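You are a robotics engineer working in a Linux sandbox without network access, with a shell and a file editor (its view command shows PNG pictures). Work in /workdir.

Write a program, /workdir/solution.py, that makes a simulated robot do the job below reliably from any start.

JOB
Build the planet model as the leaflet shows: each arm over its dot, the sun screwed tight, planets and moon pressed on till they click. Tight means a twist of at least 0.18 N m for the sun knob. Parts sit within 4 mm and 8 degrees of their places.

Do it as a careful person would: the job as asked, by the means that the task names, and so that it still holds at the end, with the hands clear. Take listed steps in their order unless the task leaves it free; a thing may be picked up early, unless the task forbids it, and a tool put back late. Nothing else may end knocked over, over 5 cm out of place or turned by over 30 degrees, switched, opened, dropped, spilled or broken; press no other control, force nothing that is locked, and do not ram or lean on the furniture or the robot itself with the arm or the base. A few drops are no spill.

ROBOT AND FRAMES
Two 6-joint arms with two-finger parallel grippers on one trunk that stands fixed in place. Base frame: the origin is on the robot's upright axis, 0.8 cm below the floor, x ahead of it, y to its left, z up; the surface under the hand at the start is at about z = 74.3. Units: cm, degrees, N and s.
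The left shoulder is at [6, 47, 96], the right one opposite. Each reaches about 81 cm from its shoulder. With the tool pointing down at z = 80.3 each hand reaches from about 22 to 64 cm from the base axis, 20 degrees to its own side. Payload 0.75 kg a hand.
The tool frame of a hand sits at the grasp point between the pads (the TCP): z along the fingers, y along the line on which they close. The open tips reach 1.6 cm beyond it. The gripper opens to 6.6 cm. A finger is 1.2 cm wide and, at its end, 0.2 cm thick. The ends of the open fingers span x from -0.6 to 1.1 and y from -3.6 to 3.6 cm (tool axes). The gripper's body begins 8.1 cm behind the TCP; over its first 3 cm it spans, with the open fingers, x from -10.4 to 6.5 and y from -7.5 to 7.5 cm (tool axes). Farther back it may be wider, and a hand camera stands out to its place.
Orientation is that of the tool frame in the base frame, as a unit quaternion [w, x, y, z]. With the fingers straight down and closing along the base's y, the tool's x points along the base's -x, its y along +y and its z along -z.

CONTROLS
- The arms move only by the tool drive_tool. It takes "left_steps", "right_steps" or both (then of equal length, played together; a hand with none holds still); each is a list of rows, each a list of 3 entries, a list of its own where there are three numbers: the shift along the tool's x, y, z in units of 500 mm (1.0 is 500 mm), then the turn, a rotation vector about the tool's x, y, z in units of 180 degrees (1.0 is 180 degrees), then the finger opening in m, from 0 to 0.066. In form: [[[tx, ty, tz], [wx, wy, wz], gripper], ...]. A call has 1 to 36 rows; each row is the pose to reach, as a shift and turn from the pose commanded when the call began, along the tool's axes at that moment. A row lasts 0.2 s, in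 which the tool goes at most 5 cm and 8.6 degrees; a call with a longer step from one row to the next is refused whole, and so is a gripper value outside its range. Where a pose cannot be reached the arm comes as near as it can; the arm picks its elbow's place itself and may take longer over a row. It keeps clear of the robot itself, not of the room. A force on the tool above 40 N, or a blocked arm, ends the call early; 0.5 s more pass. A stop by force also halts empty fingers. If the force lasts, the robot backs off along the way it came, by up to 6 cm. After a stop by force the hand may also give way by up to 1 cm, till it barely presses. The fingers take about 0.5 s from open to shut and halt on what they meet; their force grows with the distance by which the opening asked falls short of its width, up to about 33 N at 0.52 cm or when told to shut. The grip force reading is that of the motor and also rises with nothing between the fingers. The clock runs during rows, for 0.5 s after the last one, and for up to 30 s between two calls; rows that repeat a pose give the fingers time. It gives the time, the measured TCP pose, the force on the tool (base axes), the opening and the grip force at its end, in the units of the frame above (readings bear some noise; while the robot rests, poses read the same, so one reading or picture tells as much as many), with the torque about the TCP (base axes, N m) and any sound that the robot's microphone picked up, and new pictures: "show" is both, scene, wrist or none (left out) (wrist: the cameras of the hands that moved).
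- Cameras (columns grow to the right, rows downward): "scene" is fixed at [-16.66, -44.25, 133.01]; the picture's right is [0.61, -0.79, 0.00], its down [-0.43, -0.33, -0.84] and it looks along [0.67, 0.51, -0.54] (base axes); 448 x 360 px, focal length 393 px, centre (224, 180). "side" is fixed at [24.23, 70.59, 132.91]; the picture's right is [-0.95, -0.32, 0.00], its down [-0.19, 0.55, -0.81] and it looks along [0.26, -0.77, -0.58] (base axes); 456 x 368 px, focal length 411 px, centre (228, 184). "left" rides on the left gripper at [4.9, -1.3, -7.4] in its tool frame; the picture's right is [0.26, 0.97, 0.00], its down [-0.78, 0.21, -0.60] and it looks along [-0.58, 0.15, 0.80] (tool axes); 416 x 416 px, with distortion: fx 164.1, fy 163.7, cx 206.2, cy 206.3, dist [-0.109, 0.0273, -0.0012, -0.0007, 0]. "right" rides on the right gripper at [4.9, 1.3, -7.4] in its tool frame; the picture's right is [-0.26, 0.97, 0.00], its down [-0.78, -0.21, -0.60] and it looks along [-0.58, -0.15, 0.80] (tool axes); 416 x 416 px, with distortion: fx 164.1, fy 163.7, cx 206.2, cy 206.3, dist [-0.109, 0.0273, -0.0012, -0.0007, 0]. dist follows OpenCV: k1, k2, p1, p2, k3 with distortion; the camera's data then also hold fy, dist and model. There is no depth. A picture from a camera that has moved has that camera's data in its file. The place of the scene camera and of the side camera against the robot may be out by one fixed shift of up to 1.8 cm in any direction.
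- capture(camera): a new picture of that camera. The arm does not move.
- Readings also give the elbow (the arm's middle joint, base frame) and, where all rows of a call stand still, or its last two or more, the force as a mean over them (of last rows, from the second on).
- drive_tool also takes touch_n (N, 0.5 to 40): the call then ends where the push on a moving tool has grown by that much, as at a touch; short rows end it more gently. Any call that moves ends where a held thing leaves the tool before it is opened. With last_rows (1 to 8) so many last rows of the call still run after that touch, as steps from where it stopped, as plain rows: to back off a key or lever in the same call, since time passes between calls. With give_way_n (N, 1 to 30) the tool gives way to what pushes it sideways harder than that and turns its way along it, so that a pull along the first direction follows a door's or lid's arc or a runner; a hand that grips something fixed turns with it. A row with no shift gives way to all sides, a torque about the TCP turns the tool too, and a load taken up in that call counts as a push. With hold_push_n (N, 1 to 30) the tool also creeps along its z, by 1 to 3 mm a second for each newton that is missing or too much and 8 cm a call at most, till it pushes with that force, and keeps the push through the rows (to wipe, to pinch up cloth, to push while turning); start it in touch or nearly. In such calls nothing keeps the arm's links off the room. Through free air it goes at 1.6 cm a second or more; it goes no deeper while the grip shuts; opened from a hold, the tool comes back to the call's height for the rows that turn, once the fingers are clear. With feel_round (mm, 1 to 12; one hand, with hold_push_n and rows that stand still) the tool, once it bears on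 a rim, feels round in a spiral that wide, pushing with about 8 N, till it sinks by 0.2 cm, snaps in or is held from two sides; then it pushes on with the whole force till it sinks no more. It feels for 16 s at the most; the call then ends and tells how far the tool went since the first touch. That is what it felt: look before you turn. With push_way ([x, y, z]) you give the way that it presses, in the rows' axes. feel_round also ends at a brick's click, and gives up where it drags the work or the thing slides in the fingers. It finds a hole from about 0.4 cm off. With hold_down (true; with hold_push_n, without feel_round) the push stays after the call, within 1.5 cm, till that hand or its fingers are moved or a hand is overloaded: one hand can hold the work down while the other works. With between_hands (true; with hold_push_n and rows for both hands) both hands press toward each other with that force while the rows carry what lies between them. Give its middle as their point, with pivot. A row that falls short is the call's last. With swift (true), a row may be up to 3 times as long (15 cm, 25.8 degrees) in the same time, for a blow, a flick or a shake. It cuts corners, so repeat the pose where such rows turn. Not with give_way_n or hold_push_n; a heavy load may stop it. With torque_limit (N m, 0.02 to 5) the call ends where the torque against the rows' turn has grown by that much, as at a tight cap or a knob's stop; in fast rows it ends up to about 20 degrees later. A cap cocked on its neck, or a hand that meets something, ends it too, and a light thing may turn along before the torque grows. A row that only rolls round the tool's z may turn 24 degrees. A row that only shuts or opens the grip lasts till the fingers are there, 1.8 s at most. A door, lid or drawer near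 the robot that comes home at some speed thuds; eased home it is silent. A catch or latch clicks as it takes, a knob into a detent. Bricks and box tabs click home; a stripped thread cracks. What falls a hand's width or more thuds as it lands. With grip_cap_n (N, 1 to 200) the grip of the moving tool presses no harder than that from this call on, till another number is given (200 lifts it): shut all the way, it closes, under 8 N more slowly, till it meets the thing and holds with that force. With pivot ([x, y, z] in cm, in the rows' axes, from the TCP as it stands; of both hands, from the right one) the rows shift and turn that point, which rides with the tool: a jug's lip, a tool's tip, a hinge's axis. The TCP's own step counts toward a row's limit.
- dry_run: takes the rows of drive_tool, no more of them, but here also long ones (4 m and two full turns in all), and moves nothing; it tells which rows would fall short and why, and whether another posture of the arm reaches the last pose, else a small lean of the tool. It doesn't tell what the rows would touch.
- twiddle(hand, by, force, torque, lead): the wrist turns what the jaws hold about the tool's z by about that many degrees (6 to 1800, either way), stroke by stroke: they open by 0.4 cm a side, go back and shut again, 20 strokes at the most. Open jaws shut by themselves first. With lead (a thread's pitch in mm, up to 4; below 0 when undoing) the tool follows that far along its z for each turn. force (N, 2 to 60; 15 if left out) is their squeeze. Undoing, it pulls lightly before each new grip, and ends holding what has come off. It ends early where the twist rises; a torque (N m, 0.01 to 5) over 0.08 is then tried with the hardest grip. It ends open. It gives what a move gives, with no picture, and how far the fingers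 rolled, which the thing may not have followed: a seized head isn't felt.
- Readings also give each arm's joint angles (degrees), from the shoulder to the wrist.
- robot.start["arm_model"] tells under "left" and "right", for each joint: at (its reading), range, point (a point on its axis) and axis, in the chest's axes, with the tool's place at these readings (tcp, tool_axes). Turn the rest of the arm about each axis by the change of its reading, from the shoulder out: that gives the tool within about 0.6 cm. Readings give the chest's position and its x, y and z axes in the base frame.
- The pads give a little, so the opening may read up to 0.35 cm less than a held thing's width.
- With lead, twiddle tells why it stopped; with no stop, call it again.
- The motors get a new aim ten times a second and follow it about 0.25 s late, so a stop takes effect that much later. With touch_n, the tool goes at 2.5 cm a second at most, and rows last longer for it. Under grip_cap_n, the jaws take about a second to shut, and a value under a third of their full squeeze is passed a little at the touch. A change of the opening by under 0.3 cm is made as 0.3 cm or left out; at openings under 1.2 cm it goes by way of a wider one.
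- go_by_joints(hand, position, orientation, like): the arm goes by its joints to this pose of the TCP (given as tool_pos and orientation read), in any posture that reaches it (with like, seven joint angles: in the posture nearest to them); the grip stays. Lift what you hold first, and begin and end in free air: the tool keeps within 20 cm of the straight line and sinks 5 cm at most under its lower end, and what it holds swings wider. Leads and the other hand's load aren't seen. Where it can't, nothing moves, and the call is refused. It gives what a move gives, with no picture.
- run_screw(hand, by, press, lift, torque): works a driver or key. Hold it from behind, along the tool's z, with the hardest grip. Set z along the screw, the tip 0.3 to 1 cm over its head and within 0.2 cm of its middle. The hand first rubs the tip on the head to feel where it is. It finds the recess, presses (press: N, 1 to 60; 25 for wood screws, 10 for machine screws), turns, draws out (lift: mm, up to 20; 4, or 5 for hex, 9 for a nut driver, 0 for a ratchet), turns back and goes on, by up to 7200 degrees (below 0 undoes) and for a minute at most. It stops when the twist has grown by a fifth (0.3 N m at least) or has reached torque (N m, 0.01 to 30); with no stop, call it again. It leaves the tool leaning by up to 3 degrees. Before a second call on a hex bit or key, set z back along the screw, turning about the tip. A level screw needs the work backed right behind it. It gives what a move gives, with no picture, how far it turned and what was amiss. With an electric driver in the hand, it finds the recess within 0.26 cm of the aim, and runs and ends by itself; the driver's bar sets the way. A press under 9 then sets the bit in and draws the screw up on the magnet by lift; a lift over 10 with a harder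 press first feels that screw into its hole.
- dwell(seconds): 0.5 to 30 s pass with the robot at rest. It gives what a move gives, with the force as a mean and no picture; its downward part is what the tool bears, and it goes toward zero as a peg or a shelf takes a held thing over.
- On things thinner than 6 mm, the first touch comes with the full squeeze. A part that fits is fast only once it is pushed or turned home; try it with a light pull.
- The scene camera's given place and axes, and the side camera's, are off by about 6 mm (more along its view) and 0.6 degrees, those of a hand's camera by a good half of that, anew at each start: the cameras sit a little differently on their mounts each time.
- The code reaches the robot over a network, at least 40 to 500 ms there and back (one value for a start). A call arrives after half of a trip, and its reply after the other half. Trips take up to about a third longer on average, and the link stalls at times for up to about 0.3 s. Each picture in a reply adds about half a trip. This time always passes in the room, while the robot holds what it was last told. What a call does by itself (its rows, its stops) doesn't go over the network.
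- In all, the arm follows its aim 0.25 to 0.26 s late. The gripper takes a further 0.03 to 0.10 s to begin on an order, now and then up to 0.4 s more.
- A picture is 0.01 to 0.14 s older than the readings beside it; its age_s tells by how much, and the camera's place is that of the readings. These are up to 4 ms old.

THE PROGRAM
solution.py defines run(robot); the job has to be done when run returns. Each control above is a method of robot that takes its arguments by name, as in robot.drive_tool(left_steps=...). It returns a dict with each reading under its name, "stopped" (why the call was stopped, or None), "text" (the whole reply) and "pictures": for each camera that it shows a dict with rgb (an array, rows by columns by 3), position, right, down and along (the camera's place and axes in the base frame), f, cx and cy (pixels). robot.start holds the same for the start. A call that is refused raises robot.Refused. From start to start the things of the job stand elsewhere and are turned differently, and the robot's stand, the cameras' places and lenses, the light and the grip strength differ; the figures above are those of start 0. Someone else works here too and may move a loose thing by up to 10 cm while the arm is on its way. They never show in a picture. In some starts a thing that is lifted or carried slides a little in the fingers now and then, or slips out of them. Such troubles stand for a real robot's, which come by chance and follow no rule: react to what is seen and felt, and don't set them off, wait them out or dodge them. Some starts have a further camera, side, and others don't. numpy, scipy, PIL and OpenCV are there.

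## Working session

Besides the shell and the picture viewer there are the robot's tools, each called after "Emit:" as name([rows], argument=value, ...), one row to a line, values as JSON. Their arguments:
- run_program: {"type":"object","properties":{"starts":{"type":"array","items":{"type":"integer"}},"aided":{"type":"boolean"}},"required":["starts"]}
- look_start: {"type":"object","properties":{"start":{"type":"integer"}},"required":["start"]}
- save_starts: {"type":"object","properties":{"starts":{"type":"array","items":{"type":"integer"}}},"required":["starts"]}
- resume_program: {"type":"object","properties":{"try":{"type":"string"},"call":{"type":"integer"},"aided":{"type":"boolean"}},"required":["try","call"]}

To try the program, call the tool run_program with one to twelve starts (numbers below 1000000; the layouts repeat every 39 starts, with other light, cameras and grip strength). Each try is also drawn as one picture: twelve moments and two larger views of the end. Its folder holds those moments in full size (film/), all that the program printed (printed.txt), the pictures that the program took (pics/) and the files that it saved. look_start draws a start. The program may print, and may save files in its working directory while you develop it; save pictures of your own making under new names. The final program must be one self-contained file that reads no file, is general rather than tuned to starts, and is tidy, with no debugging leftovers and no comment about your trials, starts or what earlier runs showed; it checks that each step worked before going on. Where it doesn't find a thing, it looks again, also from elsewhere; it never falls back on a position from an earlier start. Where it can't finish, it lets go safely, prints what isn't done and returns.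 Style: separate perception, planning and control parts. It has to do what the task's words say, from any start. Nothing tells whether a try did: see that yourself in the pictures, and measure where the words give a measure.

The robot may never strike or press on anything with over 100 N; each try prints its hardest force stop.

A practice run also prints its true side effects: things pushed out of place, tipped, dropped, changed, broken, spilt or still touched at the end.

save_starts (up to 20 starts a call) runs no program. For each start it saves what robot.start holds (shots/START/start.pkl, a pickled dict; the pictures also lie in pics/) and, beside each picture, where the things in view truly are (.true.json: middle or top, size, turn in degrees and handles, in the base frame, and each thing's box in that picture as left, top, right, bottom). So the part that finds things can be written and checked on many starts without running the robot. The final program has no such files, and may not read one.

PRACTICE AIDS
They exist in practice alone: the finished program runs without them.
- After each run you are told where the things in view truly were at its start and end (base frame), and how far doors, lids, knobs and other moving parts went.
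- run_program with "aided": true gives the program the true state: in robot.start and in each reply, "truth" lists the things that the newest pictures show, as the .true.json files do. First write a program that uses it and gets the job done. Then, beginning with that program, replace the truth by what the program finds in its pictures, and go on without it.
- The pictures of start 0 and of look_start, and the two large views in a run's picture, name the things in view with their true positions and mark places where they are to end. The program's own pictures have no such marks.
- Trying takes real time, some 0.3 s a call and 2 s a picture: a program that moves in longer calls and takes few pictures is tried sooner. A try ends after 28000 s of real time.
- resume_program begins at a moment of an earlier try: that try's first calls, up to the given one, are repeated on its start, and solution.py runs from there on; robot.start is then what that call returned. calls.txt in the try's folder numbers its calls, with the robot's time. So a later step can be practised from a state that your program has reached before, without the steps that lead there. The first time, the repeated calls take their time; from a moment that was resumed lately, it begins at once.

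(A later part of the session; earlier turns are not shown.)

```bash
cd /workdir && cat src/e_find.py src/f_plan.py
```

```text
# ======================================================================================
# Perception: where the things are
# ======================================================================================

def spread_of(shift, height, tilt, yaw):
    """The covariance of a pose from its standard deviations."""
    return np.diag(np.square([shift, shift, height, tilt, tilt, yaw]))


def edge_profiles(thing, frame, view, offsets):
    """For the thing's visible edge points: where they lie, their normals in the picture,
    and how steeply the colour changes across the edge at these offsets (pixels)."""
    points, directions = thing.outline(apply(inverse(frame), view.position))
    points = apply(frame, points)
    pixels = view.project(points)
    along = unit(view.project(points + 0.05 * directions @ frame[:3, :3].T) - pixels)
    normals = along[:, ::-1] * [1, -1]
    seen = view.shows(pixels - 2 * normals) & view.shows(pixels + 2 * normals)
    spots = pixels[seen, None] + offsets[:, None] * normals[seen, None]
    across, lengthwise = (length(view.sample(spots + 0.8 * way[seen, None], view.tones)
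                                 - view.sample(spots - 0.8 * way[seen, None], view.tones))
                          for way in (normals, along))
    return points[seen], normals[seen], np.maximum(across - lengthwise, 0)


def fit_edges(thing, frame, views, spread, windows=(3, 3, 2, 2, 1.5, 1.2, 1.2, 1.2)):
    """The pose near frame, known to the covariance spread, that lays the thing's edges on
    those in the pictures; windows are the widths (pixels) of the successive searches."""
    guess, prior = frame, np.linalg.inv(spread)
    for window in windows:
        information, pull = prior.copy(), prior @ difference(guess, frame)
        offsets = np.arange(-2.5 * window, 2.5 * window + 0.01, 0.5)
        for view in views:
            points, normals, steepness = edge_profiles(thing, frame, view, offsets)
            votes = np.square(steepness) * np.exp(-0.5 * (offsets / window) ** 2) + 1e-6
            misses = 1.3 * (votes @ offsets) / votes.sum(1)
            slopes = np.stack([((view.project(points + 0.01 * way) - view.project(points)) * normals).sum(1)
                               for way in np.eye(3)], 1) / 0.01
            slopes = np.c_[slopes, np.radians(np.cross(points - frame[:3, 3], slopes))]
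            weighted = slopes.T * np.tanh(votes.max(1) / 0.03) * robust_weights(misses, 1.5 * window)
            information += weighted @ slopes
            pull += weighted @ misses
        frame = nudged(frame, np.linalg.solve(information, pull))
    return frame


def edge_support(thing, frame, views):
    """For each visible edge point, from 0 to 1, how clearly an edge shows just there."""
    offsets = np.array([-0.5, 0.5, -4, 4])
    steepness = np.concatenate([edge_profiles(thing, frame, view, offsets)[2] for view in views])
    return np.tanh(np.maximum(steepness[:, :2].max(1) - steepness[:, 2:].min(1), 0) ** 2 / 0.02)


def best_views(views, point, count=7):
    """The nearest of the views that show a point from well above."""
    showing = [view for view in views
               if view.shows(view.project(point[None]))[0] and unit(view.position - point)[2] > 0.35]
    return sorted(showing, key=lambda view: length(view.position - point))[:count]


class Mosaic:
    """What most of the views agree on in level planes over a patch of the table."""

    STEP = 0.2

    def __init__(self, views, low, high):
        self.views, self.layers = views, {}
        self.points = np.stack(np.meshgrid(*(np.arange(a, b, self.STEP) for a, b in zip(low, high)), [0],
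                                           indexing="ij"), -1)[:, :, 0]

    def layer(self, height):
        height = round(height / 0.4) * 0.4
        if height not in self.layers:
            stack = []
            for view in self.views:
                pixels = view.project(self.points + Z * height)
                seen = view.shows(pixels) & (unit(view.position - self.points)[..., 2] > 0.5)
                stack.append(np.where(seen[..., None], view.sample(pixels, view.tones), np.float32(9)))
            stack = np.sort(stack, 0)
            middle = np.maximum((stack < 9).sum(0, keepdims=True) - 1, 0) // 2
            self.layers[height] = cv2.GaussianBlur(np.take_along_axis(stack, middle, 0)[0], (0, 0), 0.7)
        return self.layers[height]

    def discs(self, colour, radius, height, count):
        """The likeliest middles of discs of a colour that stand out from their surroundings."""
        layer = self.layer(height)
        alike, score = np.exp(-np.square(length((layer - tone(colour)) * [0.7, 1, 1]) / 0.45)), []
        for way in spoke(np.arange(0, 360, 30.0))[:, :2] / self.STEP:
            inner, outer = (tuple(np.round(way * reach).astype(int)) for reach in (0.7 * radius, radius + 0.5))
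            contrast = length(np.roll(layer, inner, (0, 1)) - np.roll(layer, outer, (0, 1)))
            score.append(np.roll(alike, inner, (0, 1)) * np.tanh(contrast / 0.25))
        score = np.mean(np.sqrt(score), 0) ** 2
        peaks = (score == ndimage.maximum_filter(score, 9)) & (score > 0.15)
        return list(self.points[peaks][np.argsort(-score[peaks])[:count]] + Z * height)


def likeness(part, frame, views):
    """From 0 to 1, how well the part's colour shows where it would be."""
    face = part.radius * 0.72 * spoke(np.arange(0, 360, 30.0))
    face = apply(frame, face * 0.7 if part.round else face + Z * part.foot)
    tones = np.array([view.sample(view.project(face), view.tones) for view in views])
    return np.exp(-np.square(length((np.median(tones, (0, 1)) - tone(part.colour)) * [0.7, 1, 1]) / 0.45))


def merit(part, frame, views):
    """From 0 to 1, how well the pictures bear out the part at this pose."""
    if not views:
        return 0.0
    support = edge_support(part, frame, views)
    return support.sum() / (len(support) + 10) * likeness(part, frame, views) ** 0.5


def look_alikes(part, mosaic, count):
    """Fitted poses of what may be this ball, collar or hub."""
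    rise, yaws = (0 if part.round else part.foot), (0, 20, 40) if part.kind == "hub" else (0,)
    spread = spread_of(0.5, 0.5, 15 if len(part.edges) else 0.01, 15 if part.kind == "hub" else 0.01)
    radius = max(part.radius, length(part.body[:, :2]).max() + 0.3)
    for height in (part.foot + rise, min(part.foot, part.radius) + rise - MAT_THICKNESS):
        for point in mosaic.discs(part.colour, radius, height, count):
            views = best_views(mosaic.views, point)
            if len(views) > 1:
                yield max((fit_edges(part, pose(point - Z * rise, turn(Z * yaw)), views, spread) for yaw in yaws),
                          key=lambda fitted: merit(part, fitted, views))


def arms_on(hub, arms, views):
    """For each arm, its best pose with its hub at this one, and the evidence for that."""
    views, stub = best_views(views, hub[:3, 3]), make_arm("mercury")
    spread = spread_of(0.1, 0.1, 8, 3)
    turned = [fit_edges(stub, hub @ pose(rotation=turn(Z * yaw)), views, spread, (2, 2, 1.2))
              for yaw in range(0, 360, 60)]
    start = max(turned, key=lambda frame: edge_support(stub, frame, views).sum())
    for arm in arms:
        frame = fit_edges(arm, start, views, spread)
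        support = edge_support(arm, frame, views)
        yield arm, frame, (support - 0.4).sum() / (50 * len(views))


def find_parts(parts, mosaic, taken=()):
    """The poses of those parts that the mosaic shows, away from the spheres taken."""
    def free(frame):
        return not len(taken) or (length(taken[:, :3] - frame[:3, 3]) - taken[:, 3]).min() > 0.2

    offers, arms = [], [part for part in parts if part.kind == "arm"]
    for part in [part for part in parts if part.kind != "arm"] + [make_hub()] * bool(arms):
        tried = []
        for frame in look_alikes(part, mosaic, 9 if part.kind == "hub" else 5):
            worth = merit(part, frame, best_views(mosaic.views, frame[:3, 3]))
            if worth < 0.4 or not free(frame):
                continue
            if part.kind != "hub":
                offers.append((part, frame, worth * (1 + part.body[:, 3].sum())))
            elif all(length(frame[:3, 3] - point) > 1 for point in tried):
                offers += [(arm, fitted, 10 + evidence)
                           for arm, fitted, evidence in arms_on(frame, arms, mosaic.views) if evidence > 0.25]
                tried.append(frame[:3, 3])
    found = {}
    for part, frame, _ in sorted(offers, key=lambda offer: -offer[2]):
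        if part not in found and free(frame):
            found[part], taken = frame, np.r_[np.reshape(taken, (-1, 4)), part.spheres(frame)]
    return found


def find_leaflet(leaflet, mosaic):
    """The leaflet's pose, from the front edge of the paper that shows behind the mat."""
    layer = mosaic.layer(0.0)
    paper = (length(layer[..., 1:]) < 0.3) & (layer[..., 0] > tone(MAT_COLOUR)[0] + 0.3) & (layer[..., 0] < 8)
    labels, count = ndimage.label(ndimage.binary_opening(paper, iterations=2))
    if not count:
        return None
    points = mosaic.points[labels == np.bincount(labels[labels > 0]).argmax()]
    yaw = max(np.arange(-30, 30.0), key=lambda a: np.percentile((points - points.mean(0)) @ spoke(a), 0.5))
    near, far = np.percentile(points @ turn(Z * yaw), [0.5, 99.5], axis=0)
    guess = pose(turn(Z * yaw) @ [near[0] - 0.4, (near[1] + far[1]) / 2, -MAT_THICKNESS], turn(Z * yaw))
    return fit_edges(leaflet, guess, mosaic.views, spread_of(2, 0.01, 0.01, 5), (9, 9, 6, 6, 4, 3, 2, 2))


def find_dial_yaw(centre, views):
    """The dial's turn, at which its coloured dots lie on the right rings."""
    yaws, scores = np.arange(0, 360, 0.5), []
    for (angle, _), radius in zip(ARMS.values(), RING_RADII):
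        dots = np.r_[centre, DIAL_TOP] + radius * spoke(yaws + angle)
        spots = dots[:, None] + np.r_[0.45 * spoke(np.arange(0, 360, 30.0)), [[0, 0, 0]]]
        levels = []
        for view in best_views(views, np.r_[centre, DIAL_TOP]):
            pixels = view.project(spots)
            brightness = view.sample(pixels, view.tones)[..., 0]
            levels.append(np.clip(brightness - np.median(brightness), 0, 0.7) * view.shows(pixels))
        scores.append(np.square(np.mean(levels, 2)).mean(0))
    return yaws[ndimage.gaussian_filter1d(np.sum(scores, 0), 4, mode="wrap").argmax()]


def find_mat(mosaic):
    """The mat's least and greatest corner."""
    green = length(mosaic.layer(0.0)[..., 1:] - tone(MAT_COLOUR)[1:]) < 0.35
    rows, columns = (np.flatnonzero(green.sum(axis) * mosaic.STEP > 8)[[0, -1]] for axis in (1, 0))
    return mosaic.points[rows, columns] - [Z * MAT_THICKNESS, Z * 0]


def find_clutter(mosaic, mat, known):
    """Spheres over the pegs and rests on the mat, apart from the spheres known."""
    layer = mosaic.layer(0.4) - tone(MAT_COLOUR)
    inside = ((mosaic.points > mat[0] + 1) & (mosaic.points < mat[1] - 1))[..., :2].all(-1)
    points = mosaic.points[(layer[..., 1] > 0.4) & (layer[..., 0] > 0.1) & (layer[..., 0] < 3) & inside]
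    low = known[known[:, 2] < 3]
    apart = (length(points[:, None, :2] - low[:, :2]) - low[:, 3]).min(1) > 0.2
    return np.c_[points[apart] + 0.25 * Z, np.full(apart.sum(), 0.25)]


# ======================================================================================
# Planning
# ======================================================================================

PAD_MIDDLE = 0.37
GRIPPER_BODY = np.array([[[-2.7, -7.5, -9.8], [2.7, 7.5, -8.1]],
                         [[-3.5, -4.5, -21.0], [3.5, 4.5, -9.8]],
                         [[-11.2, -2.3, -14.0], [-6.0, 2.3, -9.5]],
                         [[-7.0, -2.3, -16.0], [-3.5, 2.3, -10.5]]])
GRIPPER_SPHERES = np.array([[0, 3.5, 0, 2], [0, -3.5, 0, 2], [0, 4.6, -4, 3], [0, -4.6, -4, 3],
                            [0, 4.5, -9, 4.2], [0, -4.5, -9, 4.2], [5.4, 0, -8.3, 3], [-8.4, 0, -12, 4.4],
                            [0, 0, -13, 6], [0, 0, -19, 6]])


def aim(heading, lean):
    """The tool's rotation with the fingers leaning toward a bearing, the camera on top."""
    return turn(Z * heading) @ turn(Y * (180 - lean)) @ turn(Z * 180)


def spun(frame, angle):
    """The frame turned about its own z."""
    return pose(frame[:3, 3], frame[:3, :3] @ turn(Z * angle))


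def box_gaps(points, boxes):
    """The distances of points from boxes (least and greatest corner)."""
    return length(np.maximum(np.maximum(boxes[:, 0] - points[:, None], points[:, None] - boxes[:, 1]), 0))


@lru_cache
def gripper_shape(width):
    """Boxes that hold the gripper, and points on its outermost edges."""
    levels = [-8.1, -5.2, -4, -3, -2, -1.2, -0.5, 0.1, 0.6, 1.0, 1.3, 1.6]
    sections = np.array([[finger_corners(z, width, side) for z in levels] for side in (-1, 1)])
    slabs = np.concatenate([sections[:, 1:], sections[:, :-1]], 2).reshape(-1, 8, 3)
    corners = [corner for box in GRIPPER_BODY for corner in product(*box.T)]
    return np.r_[GRIPPER_BODY, np.stack([slabs.min(1), slabs.max(1)], 1)], np.r_[corners, sections.reshape(-1, 3)]


class Scene:
    """What is known of the table."""

    def __init__(self):
        self.parts, self.dial, self.leaflet = make_parts(), make_dial(), make_leaflet()
        self.mat = np.array([[-100, -100, -MAT_THICKNESS], [100, 100, 0]])
        self.clutter = np.zeros((0, 4))

    def obstacles(self, without=None):
        things = [thing for thing in self.parts + [self.dial, self.leaflet]
                  if thing.pose is not None and thing is not without]
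        return np.concatenate([thing.spheres() for thing in things] + [self.clutter])

    def headroom(self, points):
        """How far points are from the mat and the table."""
        return np.minimum(box_gaps(points, self.mat[None])[:, 0], points[:, 2] + MAT_THICKNESS)

    def move_dial(self, frame):
        """Take note of the dial's new pose; what is fitted goes with it."""
        for part in self.parts:
            if part.fitted:
                part.pose = frame @ inverse(self.dial.pose) @ part.pose
        self.dial.pose = frame

    def arm_of(self, ball):
        return self.parts[list(ARMS).index("earth" if ball.name == "moon" else ball.name)]

    def seat(self, part):
        """The part's pose in the finished model."""
        if part.kind == "arm":
            return spun(shifted(self.dial.pose, Z * hub_height(part.name)), ARMS[part.name][0])
        if part.kind == "ball":
            arm = self.arm_of(part)
            return arm.pose @ pose([ARMS[arm.name][1][part.name == "moon"], 0,
                                    CUP_TOP - hub_height(arm.name) + part.foot])
        return shifted(self.dial.pose, Z * (POST_SHOULDER + COLLAR_HEIGHT * part.round + part.foot))


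Move = namedtuple("Move", "cost hand grasp source target")


class Planner:
    """Chooses hands, grasps and ways. A grasp is the tool's pose in the part's frame."""

    def __init__(self, scene, hands):
        self.scene, self.hands = scene, hands
        self.random = np.random.default_rng(0)

    def surroundings(self, hand, without=None, parked=False):
        """Spheres over all that a hand must avoid: the things, the robot's beam, and the
        other arm where it is, or else parked."""
        base = hand.calibration.base()
        spheres = beads(*apply(base, [[7, -56, 86], [7, 56, 86]]), 8.0)
        other, = (other for other in self.hands if other is not hand)
        joints = other.home if parked else other.joints
        pivots = apply(base, other.linkage.chain(joints)[0])
        spheres += beads(pivots[2], pivots[3], 6.0) + [[*apply(base, [6, y, 94]), 10] for y in (-47, 47)]
        gripper = np.c_[apply(other.calibration.tool(joints), GRIPPER_SPHERES[:, :3]), GRIPPER_SPHERES[:, 3]]
        return np.r_[spheres, gripper, self.scene.obstacles(without)]

    def clearance(self, hand, tool, width, spheres):
        """The gripper's least distance from the spheres; nearness to the table counts less."""
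        boxes, corners = gripper_shape(round(width, 1))
        room = 6 * self.scene.headroom(apply(tool, corners)).min()
        local = apply(inverse(tool), spheres[:, :3])
        near = box_gaps(local, np.array([[boxes[:, 0].min(0), boxes[:, 1].max(0)]]))[:, 0] < spheres[:, 3] + 3
        camera = length(local[near] - apply(hand.mount, -Z)) - 1.5
        gaps = np.minimum(box_gaps(local[near], boxes).min(1), camera) - spheres[near, 3]
        return gaps.min(initial=min(room, 3))

    @staticmethod
    def load_clearance(load, spheres, axes=3):
        """The least gap between two sets of spheres; with two axes, as seen from above."""
        near = spheres[length(spheres[:, :3] - load[0, :3]) < spheres[:, 3] + 20]
        return (cdist(load[:, :axes], near[:, :axes]) - load[:, 3:] - near[:, 3]).min(initial=3)

    @staticmethod
    def strain(hand, joints):
        """The cost of a posture; infinite near a joint's limit, a straight elbow or wrist."""
        if joints is None:
            return np.inf
        low, high = hand.linkage.limits.T
        margins = np.minimum(joints - np.maximum(low, [-110, -90, 20, -125, 6, -180]),
                             np.minimum(high, [110, 90, 160, 125, 180, 180]) - joints)
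        return np.inf if margins.min() < 2 else np.square(3 / margins).sum()

    def station_cost(self, hand, part, frame, grasp, spheres, rise):
        """The cost of going straight down to a part at frame and up again, empty or laden."""
        tool, cost, room = frame @ grasp, 0.0, 3.0
        for height in (0, rise):
            cost += self.strain(hand, hand.calibration.joints(shifted(tool, Z * height)))
            if cost == np.inf:
                return cost
        spheres = np.r_[spheres, part.spheres(frame)[length(part.body[:, :3]) > 1.3]]
        for height in [0, 0.6] + list(np.arange(1.5, rise + 1, 1.5)):
            room = min(room, self.clearance(hand, shifted(tool, Z * height), part.span + 1.2, spheres))
            if room < 0.15:
                return np.inf
        return cost + 0.6 / room

    @staticmethod
    def rise(part, frame):
        """How far a part has to go straight up to be free of the model or of its neighbours."""
        return max(POST_TOP + part.foot + 2 - frame[2, 3], 4) if frame[2, 3] - part.foot > DIAL_TOP + 0.6 else 6

    @staticmethod
    def grasp_with(part, frame, rotation):
        """The grasp of a part at frame by a tool so turned, high enough to clear the ground."""
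        pad = np.array([PAD_MIDDLE, 0, part.depth])
        tip_drop = ((pad - finger_corners(1.6, 0, 1)[::2]) @ rotation[2]).max()
        lift = max(tip_drop + 0.2 - part.rest_height(frame), 0)
        return inverse(frame) @ pose(frame[:3, 3] + Z * lift - rotation @ pad, rotation)

    def grasps(self, part, frame):
        """The grasps of a part, with their costs. Best is a lean that has the camera above
        the part, and a hub taken by its flats."""
        if part.round and frame[2, 2] < 0.95:
            ways = product(range(0, 360, 20), range(-45, 50, 10))
        else:
            headings = (-150, -60, -30, 0, 30, 60, 150, 180) if part.kind == "arm" else (0,)
            frame, ways = pose(), product(headings, (-45, -35, -25, -12, 0, 12, 22, 30, 35, 40))
        for heading, lean in ways:
            cost = 3 * np.tanh(((lean - 32) / 25) ** 2) + 1.5 * (part.kind == "arm" and heading % 60 == 0)
            yield cost, self.grasp_with(part, frame, aim(heading, lean))

    @staticmethod
    def variants(part, frame):
        """The poses that are the same as this one for a part that is round about its z."""
        return [frame] if part.kind == "arm" or (part.round and frame[2, 2] < 0.95) else [spun(frame, angle) for angle in range(0, 360, 15)]

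    def stations(self, hand, part, frames, grasp, spheres):
        costs = [self.station_cost(hand, part, frame, grasp, spheres, self.rise(part, frame)) for frame in frames]
        return [(cost, frame, hand.calibration.joints(frame @ grasp))
                for cost, frame in zip(costs, frames) if cost < np.inf]

    def holds(self, part, frame):
        """For each hand and grasp that can get at the part there: cost, hand, grasp, stations."""
        result = []
        for hand in self.hands:
            spheres = self.surroundings(hand, part, parked=True)
            for cost, grasp in self.grasps(part, frame):
                stations = self.stations(hand, part, self.variants(part, frame), grasp, spheres)
                result += [(cost, hand, grasp, stations)] * bool(stations)
        return result

    def link(self, part, holds, frame):
        """The cheapest move from one of the holds to frame, or None."""
        moves, spheres = [], {hand: self.surroundings(hand, part, parked=True) for hand in self.hands}
        for cost, hand, grasp, stations in holds:
            ends = self.stations(hand, part, self.variants(part, frame), grasp, spheres[hand])
            moves += [Move(cost + a + b + np.square((p - q) / 250).sum(), hand, grasp, source, target)
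                      for (a, source, p), (b, target, q) in product(stations, ends)]
        return min(moves, key=lambda move: move.cost, default=None)

    def free_places(self, part, rotations, around):
        """Poses at which a part can be set down on the mat or the dial, scattered about a point."""
        spheres, (low, high), centre = self.scene.obstacles(part), self.scene.mat, self.scene.dial.pose[:3, 3]
        for _ in range(3000):
            place = np.r_[around[:2] + self.random.normal(0, 13, 2), 0]
            on_dial = length(place - centre) < DIAL_RADIUS
            frame = pose(place, turn(Z * self.random.uniform(0, 360)) @ self.random.choice(rotations))
            frame = shifted(frame, Z * (part.rest_height(frame) + on_dial * DIAL_TOP))
            load = part.spheres(frame)
            if on_dial:
                borne = length(load[:, :2] - centre[:2]).max() < DIAL_RADIUS - 1.5
            else:
                borne = ((load[:, :2] > low[:2] + 2) & (load[:, :2] < high[:2] - 2)).all()
            if borne and self.load_clearance(load, spheres[spheres[:, 2] > on_dial - 0.5], 2) > 1:
                yield frame

    def next_move(self, part):
        """The move that brings a part to its seat, or else to a place from which one can.

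        Gives the move and whether it ends at the seat.
        """
        seat, holds = self.scene.seat(part), self.holds(part, part.pose)
        direct = self.link(part, holds, seat)
        if direct is not None and direct.cost < 7:
            return direct, True
        options, endings = [(direct.cost - 6, direct)] if direct else [], self.holds(part, seat)
        if not holds or not endings:
            raise Blocked(f"no hand can get at the {part}" + " in its seat" * bool(holds))
        rotations = [np.eye(3)] + [part.pose[:3, :3]] * bool(part.round and part.pose[2, 2] < 0.8)
        for count, place in enumerate(self.free_places(part, rotations, seat[:3, 3] - 5 * X)):
            second = self.link(part, endings, place) if place[2, 2] > 0.95 else \
                self.link(part, self.holds(part, place), seat)
            first = second and self.link(part, holds, place)
            if first:
                options.append((first.cost + second.cost + 3 * (place[2, 2] < 0.95), first))
            if count * len(options) > 250 or count > 400:
                break
        if not options:
            raise Blocked(f"no way to bring the {part} to its seat")
        move = min(options, key=lambda option: option[0])[1]
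        return move, move is direct

    def viewpoint(self, hand, point, elevations, distances, shun=(), extra=np.zeros((0, 4))):
        """The joints of a free posture from which the hand's camera sees a point, as near as
        may be, and not along the level directions to shun; None if there is none."""
        spheres, offers = np.r_[self.surroundings(hand), extra], []
        for heading, elevation, distance, swing in product(range(0, 360, 20), elevations, distances, (12, 36, 56)):
            rotation = aim(heading, swing + elevation - 90)
            sight = rotation @ unit(turn(-Y * swing)[:, 2] + 0.1 * hand.sign * Y)
            tool = pose(point - distance * sight - rotation @ hand.mount[:3, 3], rotation)
            joints = hand.calibration.joints(tool)
            cost = self.strain(hand, joints) + distance / 4 + sum(4 * sight[:2] @ way[:2] for way in shun)
            if cost < np.inf and tool[2, 3] > 3:
                offers.append((cost + np.abs(joints - hand.joints).sum() / 200, tool, joints))
        return next((joints for _, tool, joints in sorted(offers, key=lambda offer: offer[0])
                     if self.clearance(hand, tool, 6.6, spheres) > 1.5), None)

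    def route(self, hand, goal):
        """Joint waypoints that take a hand, with what it holds, to goal through free air."""
        spheres = self.surroundings(hand, hand.load)

        def room(joints):
            tool = hand.calibration.tool(joints)
            gap = min(self.clearance(hand, tool, hand.width, spheres), tool[2, 3] - 2)
            if hand.load is None:
                return gap
            load = hand.load.spheres(tool @ hand.hold)
            return min(gap, self.load_clearance(load, spheres), (load[:, 2] - load[:, 3]).min())

        def free(start, end, margin):
            travel = np.abs(end - start) @ [1.1, 1.1, 0.8, 0.35, 0.35, 0.22]
            return all(room(joints) >= margin for joints in np.linspace(start, end, int(travel / 1.5) + 2))

        def raised(joints, height):
            higher = hand.calibration.joints(shifted(hand.calibration.tool(joints), Z * height))
            return joints if self.strain(hand, higher) == np.inf or abs(higher[5] - joints[5]) > 90 else higher

        margin = min(1.8, 0.8 * room(hand.joints), 0.8 * room(goal))
        for first, second in sorted(product((0, 5, 10, 16), repeat=2), key=sum):
            path = [hand.joints, raised(hand.joints, first), raised(goal, second), goal]
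            if all(free(*leg, margin) for leg in zip(path, path[1:])):
                return path[1:]
        for _ in range(150):
            first, second = self.random.uniform(0, 16, 2)
            via = hand.home + self.random.normal(0, [15, 8, 8, 10, 15, 0])
            via[0] += self.random.uniform() * ((hand.joints[0] + goal[0]) / 2 - via[0])
            path = [hand.joints, raised(hand.joints, first), np.r_[via[:5], hand.joints[5]],
                    np.r_[via[:5], goal[5]], raised(goal, second), goal]
            if all(free(*leg, margin) for leg in zip(path, path[1:])):
                return path[1:]
        raise Setback(f"no free way for the {hand.side} hand")
```

```bash
cd /workdir && cat src/g_hand.py src/h_watch.py dev/x_arm.py dev/rec.py dev/lib.py dev/ed.py dev/show.py dev/u9.py dev/u6.py tools.py
```

```text
# ======================================================================================
# Control: one hand
# ======================================================================================

class Hand:
    """Drives one arm in joint space, making up for the sag and the friction of its joints."""

    FRICTION = np.array([0.2, 0.7, 0.45, 0.15, 0.12, 0.25])
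    LEAST_STEP = np.array([0.035, 0.06, 0.08, 0.12, 0.1, 0.3])
    SAG = np.array([0, -0.16, -0.16, 0, 0, 0])
    COMPLIANCE = np.array([0.28, 0.28, 0.28, 1.0, 1.0, 2.0])

    def __init__(self, robot, side, stand):
        self.robot, self.side = robot, side
        self.sign = 1 if side == "left" else -1
        self.linkage = Linkage(robot.start["arm_model"][side], np.round(robot.start["chest position"], 1))
        self.calibration = Calibration(self.linkage, stand)
        self.read(robot.start)
        self.command, self.opening = self.joints, self.width
        self.mount = inverse(self.linkage.forward(self.joints)) @ View(robot.start["pictures"][side]).pose
        self.slack = np.array([-self.FRICTION, self.FRICTION])
        self.home = self.linkage.solve(pose([34, self.sign * 42, 106], aim(180, 0)))
        self.in_step, self.load, self.hold = False, None, None

    def read(self, reply):
        def reading(name):
            return reply[f"{self.side}_{name}"]

        self.reply, self.width, self.force = reply, reading("width"), np.array(reading("wrist_force"))
        rounded = np.delete(reading("joint angles"), 2) * self.linkage.signs
        pivots, axes, tool = self.linkage.chain(rounded)
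        slopes = np.radians(np.cross(axes, tool[:3, 3] - pivots))
        miss = reading("tool_pos") - tool[:3, 3]
        self.joints = rounded + slopes @ np.linalg.solve(slopes.T @ slopes + 0.06 * np.eye(3), miss)

    @property
    def tool(self):
        """The gripper's true pose on the mat."""
        return self.calibration.tool(self.joints)

    def jump(self, joints):
        """Go to joints by an absolute order, after which the commanded pose is known."""
        goal = self.linkage.forward(joints)
        self.read(self.robot.go_by_joints(
            hand=self.side, position=goal[:3, 3].tolist(),
            orientation=np.roll(Rotation.from_matrix(goal[:3, :3]).as_quat(), 1).tolist(),
            like=np.insert(joints * self.linkage.signs, 2, 0).tolist()))
        self.command, self.in_step = joints, not self.reply["stopped"]

    def send(self, commands, **options):
        """Play joint commands, one a row."""
        for first in range(0, len(commands), 36):
            batch = commands[first:first + 36]
            origin = inverse(self.linkage.forward(self.command))
            steps = [origin @ self.linkage.forward(command) for command in batch]
            rows = [[(step[:3, 3] / 50).tolist(), (turn_vector(step[:3, :3]) / 180).tolist(),
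                     min(float(self.opening) / 100, 0.066)] for step in steps]
            self.read(self.robot.drive_tool(**{f"{self.side}_steps": rows}, **options))
            self.command = batch[-1]
            if self.reply["stopped"]:
                self.command, self.in_step = self.joints, False
                raise Setback(self.reply["stopped"])

    def idle_command(self, joints):
        """The command at which the joints rest here without straining against friction."""
        return joints + self.SAG * self.linkage.weight(joints) + self.slack.mean(0)

    def follow(self, path, pace=4.0, learn=0.25, push=(0, 0, 0)):
        """Run through a path of joint values, at most pace cm a row, exerting the force push.

        In free air, learn is the share of the final miss that is put down to friction.
        """
        points = [self.joints]
        for goal in path:
            start = points[-1]
            marks = [self.linkage.forward(joints) for joints in np.linspace(start, goal, 7)]
            steps = np.array([difference(b, a) for a, b in zip(marks, marks[1:])])
            rows = max(6 * length(steps[:, :3]).max() / pace, 0.82 * length(steps[:, 3:]).max(),
                       np.abs(goal - start).max() / 10)
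            points += list(np.linspace(start, goal, int(rows) + 2)[1:])
        points = [joints + self.COMPLIANCE * self.linkage.torques(joints, push) for joints in points]
        friction, rest, commands = np.maximum(self.slack[1] - self.slack[0], 0.02) / 2, self.joints, []
        for joints in points[1:]:
            ways = np.sign(joints - rest) * (np.abs(joints - rest) > self.LEAST_STEP)
            rest = np.where(ways, joints, rest)
            commands.append(self.idle_command(rest) + ways * friction)
        self.send(self.eased(commands))
        self.slack += learn * np.clip(rest - self.joints, -0.7, 0.7) * [ways < 0, ways > 0]

    def glide(self, tool, pace=1.0, **manner):
        """Take the gripper to a pose on a straight line."""
        start = self.tool
        step = difference(tool, start)
        shares = np.linspace(0, 1, int(max(length(step[:3]) / pace, length(step[3:]) / 4)) + 2)[1:]
        path = [self.calibration.joints(nudged(start, share * step)) for share in shares]
        if any(joints is None for joints in path) or np.abs(np.diff([self.joints] + path, axis=0)).max() > 60:
            raise Setback(f"the {self.side} hand cannot go straight there")
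        self.follow(path, 1.2 * pace, **manner)

    def settle(self, tool, tolerance=0.07, tries=6):
        """Glide to a pose through free air, and correct what friction leaves over."""
        for _ in range(tries):
            miss = difference(tool, self.tool)
            if length(miss * [1, 1, 0.4, 0.04, 0.04, 0.04]) < tolerance:
                break
            self.glide(tool)

    def eased(self, commands):
        """The commands, with rows put in where a step would be too long for one row."""
        result = [self.command]
        for command in commands:
            step = difference(self.linkage.forward(command), self.linkage.forward(result[-1]))
            rows = int(max(length(step[:3]) / 4.5, length(step[3:]) / 7.5)) + 1
            result += list(np.linspace(result[-1], command, rows + 1)[1:])
        return result[1:]

    def set_opening(self, opening, **options):
        self.opening = opening
        self.send([self.command] * 2, **options)

    def remount(self, mount):
        self.calibration.reseat(self.mount, mount)
        self.mount = mount

    def picture(self):
        return View(self.robot.capture(camera=self.side)["pictures"][self.side])



# ======================================================================================
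# Control: looking round
# ======================================================================================

class Surveyor:
    """Takes the hands' cameras about and keeps the scene up to date."""

    # Places of the left hand from the dial's middle, with heading and lean; the right mirrors them.
    TOUR = [((-10, 6, 20), 100, -10), ((-6, 12, 24), 180, 0), ((0, 18, 19), 70, -10), ((-10, 20, 18), 225, 0),
            ((-8, 24, 20), 180, 0), ((-4, 26, 20), 135, 0), ((0, 30, 19), 90, 0), ((3, 30, 18), 270, 0)]

    def __init__(self, robot):
        self.robot, self.scene = robot, Scene()
        self.hands = [Hand(robot, side, pose([-50, 0, -74.3])) for side in ("left", "right")]
        self.planner = Planner(self.scene, self.hands)

    def look(self, hand):
        """A new picture; where it shows enough printed lines, they calibrate the arm."""
        view, dial = hand.picture(), self.scene.dial
        view.pose, spread = hand.calibration.predict(hand.joints, hand.mount)
        fix = locate(view, spread, None if dial.pose is None else dial.pose[:2, 3])
        view.located = fix is not None
        if view.located:
            hand.calibration.correct(hand.joints, hand.mount, view.pose, fix.information)
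            if fix.centre is not None:
                rotation = np.eye(3) if dial.pose is None else dial.pose[:3, :3]
                self.scene.move_dial(pose(np.r_[fix.centre, 0], rotation))
        view.mask_gripper(view.pose @ inverse(hand.mount), hand.width)
        return view

    def tour(self, hand):
        """Pictures of the hand's half of the table, from above all that stands on it."""
        views = []
        for place, heading, lean in self.TOUR:
            middle = np.zeros(3) if self.scene.dial.pose is None else self.scene.dial.pose[:3, 3]
            tool = pose(middle + np.multiply(place, [1, hand.sign, 1]), aim(heading * hand.sign, lean))
            while (joints := hand.calibration.joints(tool)) is None or joints[2] < 30:
                tool = shifted(tool, [-1, hand.sign, 0])
            hand.follow([joints])
            views.append(self.look(hand))
        hand.follow([hand.home])
        return views

    def survey(self):
        """Calibrate both hands and find the dial, the leaflet, the mat and the parts."""
        scene, views = self.scene, []
        for hand in self.hands:
            hand.jump(hand.home)
        for hand in self.hands:
            seen = self.tour(hand)
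            mean = View(dict(self.robot.start["pictures"][hand.side], rgb=np.mean([v.rgb for v in seen], 0)))
            mean.pose = hand.mount
            hand.remount(fit_mount(mean, hand.width))
            for view in seen:
                view.mask_gripper(view.pose @ inverse(hand.mount), hand.width)
            views += [view for view in seen if view.located]
        if scene.dial.pose is None:
            raise Setback("the dial was not found")
        centre = scene.dial.pose[:2, 3]
        scene.move_dial(pose(np.r_[centre, 0], turn(Z * find_dial_yaw(centre, views))))
        mosaic = Mosaic(views, centre + [-30, -44], centre + [36, 44])
        scene.leaflet.pose, scene.mat = find_leaflet(scene.leaflet, mosaic), find_mat(mosaic)
        for part, frame in find_parts(scene.parts, mosaic, scene.obstacles()).items():
            part.pose = frame
        scene.clutter = find_clutter(mosaic, scene.mat, scene.obstacles())

    def travel(self, hand, joints):
        """Take a hand to joints through free air, after the other one has made room."""
        for other in self.hands:
            if other is not hand and other.load is None and np.abs(other.joints - other.home)[:3].max() > 5:
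                other.follow(self.planner.route(other, np.r_[other.home[:5], other.joints[5]]))
        hand.follow(self.planner.route(hand, joints))

def in_axes(frame, deviations):
    axes=np.kron(np.eye(2),frame[:3,:3]);return axes@np.diag(np.square(deviations))@axes.T
def refit_hold(S,h,dev):
    v=S.look(h);tool=v.pose@inverse(h.mount)
    f=fit_edges(h.load,tool@h.hold,[v],in_axes(tool,dev),(5,4,3,3,2,2,1.5,1.2,1.2,1.2));new=inverse(tool)@f
    print('  v',v.index,v.located,'hold change',difference(new,h.hold),'sup %.2f'%edge_support(h.load,f,[v]).mean(),'z %.2f tilt'%f[2,3],f[:2,2]*57.3,TR(h.load));h.hold=new;h.load.pose=f
    return v
def pick(S,p,m):
    h,g=m.hand,m.grasp;p.pose=m.source;V=[]
    print(p,h.side,'lean %.0f rel %.0f'%(np.degrees(np.arccos(-g[2,2])),bearing(g[:,2])))
    h.opening=p.span+1.2
    S.travel(h,h.calibration.joints(shifted(p.pose@g,Z*6)))
    for z in (5,1.5):
        h.glide(shifted(p.pose@g,Z*z));V.append(S.look(h));f=fit_edges(p,p.pose,V,spread_of(.3,.02,2 if p.kind=='arm' else .01,3));print('  fit',difference(f,p.pose));p.pose=f
        if p.kind!='arm': p.pose[2,3]=p.foot
    h.settle(p.pose@g);print('  at',difference(h.tool,p.pose@g),h.force)
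    h.set_opening(0);print('  closed',h.width,h.reply[h.side+'_grasp_force'],difference(h.tool,p.pose@g))
    h.load,h.hold=p,inverse(h.tool)@p.pose;t=3 if p.kind=='arm' else .01
    refit_hold(S,h,[.1,.1,.1,t,t,t])
    h.glide(shifted(h.tool,Z*6));refit_hold(S,h,[.1,.1,.1,t,t,t])
def where(S,h,seat):
    f=h.tool@h.hold;return f'{difference(f,seat)} F{h.force} w{h.width} '+' '.join(l for l in h.reply['text'].split('\n') if 'sound' in l.lower())
def thread(S,p,m):
    h=m.hand;sc=S.scene;rel=inverse(sc.dial.pose)@m.target
    def at(z): s=sc.dial.pose@rel;s[2,3]=z+p.foot;return s@inverse(h.hold)
    S.travel(h,h.calibration.joints(at(POST_TOP+2)));t=3 if p.kind=='arm' else .01
    refit_hold(S,h,[.1,.1,.1,t,t,t]);h.settle(at(POST_TOP+.3));refit_hold(S,h,[.05,.05,.05,t,t,t]);h.settle(at(POST_TOP+.2))
    z1=m.target[2,3]-p.foot
    for z in [11.6,10.9]+list(np.arange(10.2,z1+.3,-1.5))+[z1+.15,z1-.3]:
        h.glide(at(z),.4,learn=0.25*(z>11.5));print('  down %.1f'%(z-z1),where(S,h,sc.dial.pose@rel))
        if z in(11.6,10.2): refit_hold(S,h,[.05,.05,.05,t,t,t])
    refit_hold(S,h,[.1,.1,.1,t,t,t])
    h.follow([h.joints],learn=0)
    h.set_opening(p.span+1.2);h.load=None;h.glide(at(POST_TOP+2));p.pose=sc.dial.pose@rel;p.fitted=True;S.look(h);print('  end',TR(p),TR(sc.dial),sc.dial.pose[:2,3])
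def run(robot):
    S=Surveyor(robot);S.survey();sc=S.scene;print(TR(sc.dial),sc.dial.pose[:2,3])
    for p in sc.parts[:7]:
        SAVE(S,p.name);m=S.planner.link(p,S.planner.holds(p,p.pose),sc.seat(p))
        pick(S,p,m);thread(S,p,m)
    SAVE(S,'sun')

# ---- development recorder ----
import pickle as _pk, time as _time, traceback as _tb, sys as _sys
np.set_printoptions(precision=2, suppress=True, linewidth=170)
_VIEWS=[]
class _Rec:
    def __init__(s, robot): s._r = robot; s.start = robot.start; s.Refused = robot.Refused; s.log = [('start', {}, robot.start)]; s.truth={}
    def __getattr__(s, name):
        if name.startswith('__'): raise AttributeError(name)
        def f(**k):
            try: r = getattr(s._r, name)(**k)
            except s.Refused as e: s.log.append((name, k, str(e))); raise
            if r.get('truth') and name=='capture':
                T=r['truth'];T=T.get('things',T) if isinstance(T,dict) else T
                for t in T: s.truth[t['name']]=t
            s.log.append((name, k, r)); return r
        return f
_look=Surveyor.look
def _look2(s,hand):
    v=_look(s,hand);v.index=len(_VIEWS)
    _VIEWS.append(dict({k:x for k,x in v.__dict__.items() if k!='tones'},rgb=v.rgb.astype(np.uint8),side=hand.side,mount=hand.mount,width=hand.width,hold=hand.hold,load=str(hand.load),call=len(REC.log)-1,
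        poses={str(t):t.pose for t in s.scene.parts+[s.scene.dial,s.scene.leaflet]},truth=dict(REC.truth),by=_sys._getframe(1).f_code.co_name,base=hand.calibration.base()))
    return v
Surveyor.look=_look2
def TR(p):
    t=REC.truth.get(str(p));return t and (t['centre'],t['yaw'],t['tilt'],t['foot_top_z'])
class _P(_pk.Pickler):
    def persistent_id(s,o):
        if o is REC: return 'REC'
        if isinstance(o,type) and globals().get(o.__name__) is o and o.__module__==__name__: return o.__name__
class _U(_pk.Unpickler):
    def persistent_load(s,k): return globals()[k]
def SAVE(o,name):
    with open(f'ck_{name}.pkl','wb') as f: _P(f).dump(o)
    print('checkpoint',name,'call',sum(not isinstance(r,str) for _,_,r in REC.log)-1)
def LOAD(path): return _U(open(path,'rb')).load()
_run = run
def run(robot):
    global REC
    REC = _Rec(robot); t = _time.time()
    try: _run(REC)
    except Exception: _tb.print_exc(file=_sys.stdout); print('CRASH')
    finally:
        _pk.dump(REC.log, open('log.pkl', 'wb')); _pk.dump(_VIEWS, open('views.pkl', 'wb')); print('real', round(_time.time() - t), 'cpu', round(_time.process_time()), 'views', len(_VIEWS)); print(' ' * 2600)
import sys,glob,pickle,time
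sys.path.insert(0,'/workdir')
from tools import *
for f in sorted(glob.glob('/workdir/src/*.py')): exec(compile(open(f).read(),f,'exec'))
np.set_printoptions(precision=2, suppress=True, linewidth=170)
def getlog(r):
    return pickle.load(open(sorted(glob.glob(f'/workdir/runs/{r}*/log.pkl'))[0] if 'start' not in r else f'/workdir/runs/{r}/log.pkl','rb'))
class Fake:
    class Refused(Exception): pass
    def __init__(s,log): s.start=log[0][2]
def frames(log,side,stand=None):
    h=Hand(Fake(log),side,pose([-50,0,-74.3]) if stand is None else stand);out=[]
    for n,k,r in log[1:]:
        if isinstance(r,str): continue
        if f'{side}_tool_pos' in r: h.read(r)
        if side in (r.get('pictures') or {}): out.append((h.joints.copy(),h.width,View(r['pictures'][side])))
    return h,out
def mkview(d):
    v=View.__new__(View);v.__dict__.update(d);v.rgb=v.rgb.astype(np.float32);m=v.rgb[mat_mask(v.rgb)];v.tones=tone(v.rgb*(MAT_COLOUR/np.median(m,0) if len(m)>500 else 1));return v
def sv(n):
    o=pickle.load(open(f'/workdir/tmp/sv{n}.pkl','rb'))
    return [mkview(d) for d in o['left']+o['right']],o
def crop(v,point,half,size=300,draw=(),up=True):
    """virtual pinhole looking at point; half = cm half-width"""
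    a=unit(point-v.position);r=unit(np.cross(a,Z)) if abs(a[2])<.98 else unit(np.cross(a,X));d=np.cross(a,r)
    g=np.linspace(-half,half,size);P=point+g[None,:,None]*r+g[:,None,None]*d
    im=cv2.remap(v.rgb,v.project(P).astype(np.float32),None,cv2.INTER_CUBIC).clip(0,255).astype(np.uint8)
    for k,Q in enumerate(draw):
        w=Q-v.position;w=w*length(point-v.position)/(w@a)[:,None]
        for x,y in np.c_[w@r,w@d]/half*(size-1)/2+(size-1)/2:
            if abs(x)<1e4 and abs(y)<1e4: cv2.circle(im,(int(round(x)),int(round(y))),1 if size>330 else 0,[(255,0,255),(0,255,255),(255,0,0)][k%3],-1)
    return im
def outl(p,f,v): return apply(f,p.outline(apply(inverse(f),v.position))[0])
def true_pose(t,M):
    p=[p for p in make_parts() if str(p)==t['name']][0]
    c=np.array([*t['centre'][:2],t['foot_top_z'][0]+p.foot])
    if p.kind=='arm': c-=(t['size'][0]/2-1.3)*spoke(t['yaw'])
    return M@pose(c,turn(Z*t['yaw']))
def true_world(n):
    T=truth(n);st=load(n);d=T['star dial']
    class R: start=st
    M=pose([-50,0,-d['foot_top_z'][0]]);H=[Hand(R,s,M) for s in('left','right')]
    for h in H: h.joints=h.home
    sc=Scene();sc.dial.pose=M@pose([*d['centre'][:2],d['foot_top_z'][0]],turn(Z*d['yaw']));sc.mat[1,2]=-.8
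    for p in sc.parts:
        if str(p) in T: p.pose=true_pose(T[str(p)],M)
    return sc,H,Planner(sc,H)
def views(r):
    return [mkview(d) for d in pickle.load(open(sorted(glob.glob(f'/workdir/runs/{r}/views.pkl' if 'start' in r else f'/workdir/runs/{r}*/views.pkl'))[0],'rb'))]
def label(im,t): cv2.putText(im,str(t),(3,13),0,0.45,(255,255,255),1);return im
def sub(f,*pairs):
    p='/workdir/src/'+f if '/' not in f else f;s=open(p).read()
    for a,b in zip(pairs[::2],pairs[1::2]):
        assert s.count(a)==1,(s.count(a),a)
        s=s.replace(a,b)
    open(p,'w').write(s)
def cut(f,a,b,new):
    p='/workdir/src/'+f if '/' not in f else f;s=open(p).read();assert s.count(a)==1,(s.count(a),a)
    i=s.index(a);j=len(s) if b is None else s.index(b,i+1);open(p,'w').write(s[:i]+new+s[j:])
from lib import *
V=views(sys.argv[1]);parts={str(p):p for p in make_parts()};ims=[];s=float(sys.argv[2])
for i in map(int,sys.argv[3:]):
    v=V[i];nx=V[min(i+1,len(V)-1)];im=cv2.resize(((v.rgb/255)**.8*255).astype(np.uint8),None,fx=s,fy=s,interpolation=cv2.INTER_CUBIC)
    for n,p in parts.items():
        f=v.pose@inverse(v.mount)@(nx.hold if nx.load==n else v.hold) if v.load==n else nx.poses[n]
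        if f is None: continue
        for x,y in (v.project(outl(p,f,v))+.5)*s-.5:
            if abs(x)+abs(y)<1e4: cv2.circle(im,(int(round(x)),int(round(y))),0,(255,0,255))
    ims.append(label(im[:int(s*300)].copy(),f'{i} {v.by} {v.located}'))
sheet('a',ims,int(1560/416/s),1)
from lib import *
for n in map(int,sys.argv[1:]):
    sc,H,pl=true_world(n);txt='%2d'%n;t0=time.time()
    c=sc.dial.pose[:3,3];sc.mat=np.array([c+[-19,-33,-.8],c+[14,33,0]])
    for p in sc.parts:
        if p.pose is not None: p.pose[2,3]=p.foot
    for p in sc.parts:
        txt+=' '
        for k in range(4):
            if p.pose is None: break
            try: m,fin=pl.next_move(p)
            except Blocked as e: txt+=f'[{e}]';break
            txt+='%s%.0f%s'%(m.hand.side[0],np.degrees(np.arcsin(m.grasp[2,0])),'c'*int(p.kind=='arm' and abs(wrap(bearing(m.grasp[:,1])-90,60))<5))
            if fin: break
            txt+='>' if m.target[2,3]-p.foot<1 else '^';p.pose=m.target
        p.pose=sc.seat(p);p.fitted=True
    print(txt,'%.0fs'%(time.time()-t0))
from lib import *
for n in map(int,sys.argv[1:]):
    V,o=sv(n);t0=time.time();c=o['centre'];m=Mosaic(V,c+[-28,-42],c+[34,42])
    dial=make_dial();yaw=find_dial_yaw(c,V);dial.pose=pose(np.r_[c,0],turn(Z*yaw));lf=make_leaflet();lf.pose=find_leaflet(lf,m)
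    P=make_parts();F=find_parts(P,m,np.r_[dial.spheres(),lf.spheres()]);my=bearing(o['M'][:3,0])
    txt='%d yaw %.1f leaflet %s %.0f sup %.2f:'%(n,wrap(yaw-my-o['truth']['star dial']['yaw']),lf.pose[:2,3]-c,bearing(lf.pose[:3,0]),edge_support(lf,lf.pose,V).mean())
    for p in P:
        if p not in F: txt+=f' MISS({p})';continue
        t=true_pose(o['truth'][str(p)],o['M']);e=length(t[:2,3]-F[p][:2,3]);txt+=' %.1f'%e
        if e>.6: txt+=f'({p})'
        if p.kind=='arm': txt+='/%.0f/%.0f'%(wrap(bearing(t[:3,0])-bearing(F[p][:3,0])),np.degrees(np.arccos(F[p][2,2]))-o['truth'][str(p)]['tilt'])
    print(txt,'%.0fs'%(time.time()-t0))
    o['found']={str(p):f for p,f in F.items()};o['found'][str(dial)]=dial.pose;o['found'][str(lf)]=lf.pose;pickle.dump(o,open(f'/workdir/tmp/sv{n}.pkl','wb'))
import pickle, json, numpy as np, cv2
def load(n): return pickle.load(open(f'/workdir/shots/{n}/start.pkl','rb'))
def truth(n):
    d={}
    import glob
    for f in glob.glob(f'/workdir/shots/{n}/pics/*.true.json'):
        for t in json.load(open(f))['things']: d[t['name']]=t
    return d
def save(name,rgb,s=1,interp=cv2.INTER_CUBIC):
    if s!=1: rgb=cv2.resize(rgb,None,fx=s,fy=s,interpolation=interp)
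    cv2.imwrite(f'/workdir/tmp/{name}.png',rgb[...,::-1] if rgb.ndim==3 else rgb)
def rd(p): return cv2.imread(p)[...,::-1].copy()
def sheet(name,paths,cols=2,s=2,rot=False,crop=None):
    ims=[]
    for p in paths:
        im=rd(p) if isinstance(p,str) else p
        if crop: im=im[crop[1]:crop[3],crop[0]:crop[2]]
        if rot: im=im[::-1,::-1]
        im=cv2.resize(im,None,fx=s,fy=s,interpolation=cv2.INTER_CUBIC if s>=1 else cv2.INTER_AREA)
        if isinstance(p,str): cv2.putText(im,p.split('/')[-1][:-4],(5,16),0,0.5,(255,0,255),1)
        ims.append(im)
    h=max(i.shape[0] for i in ims);w=max(i.shape[1] for i in ims)
    ims=[np.pad(i,((0,h-i.shape[0]),(0,w-i.shape[1]),(0,0))) for i in ims]
    while len(ims)%cols: ims.append(np.zeros_like(ims[0]))
    save(name,np.vstack([np.hstack(ims[i:i+cols]) for i in range(0,len(ims),cols)]))
```

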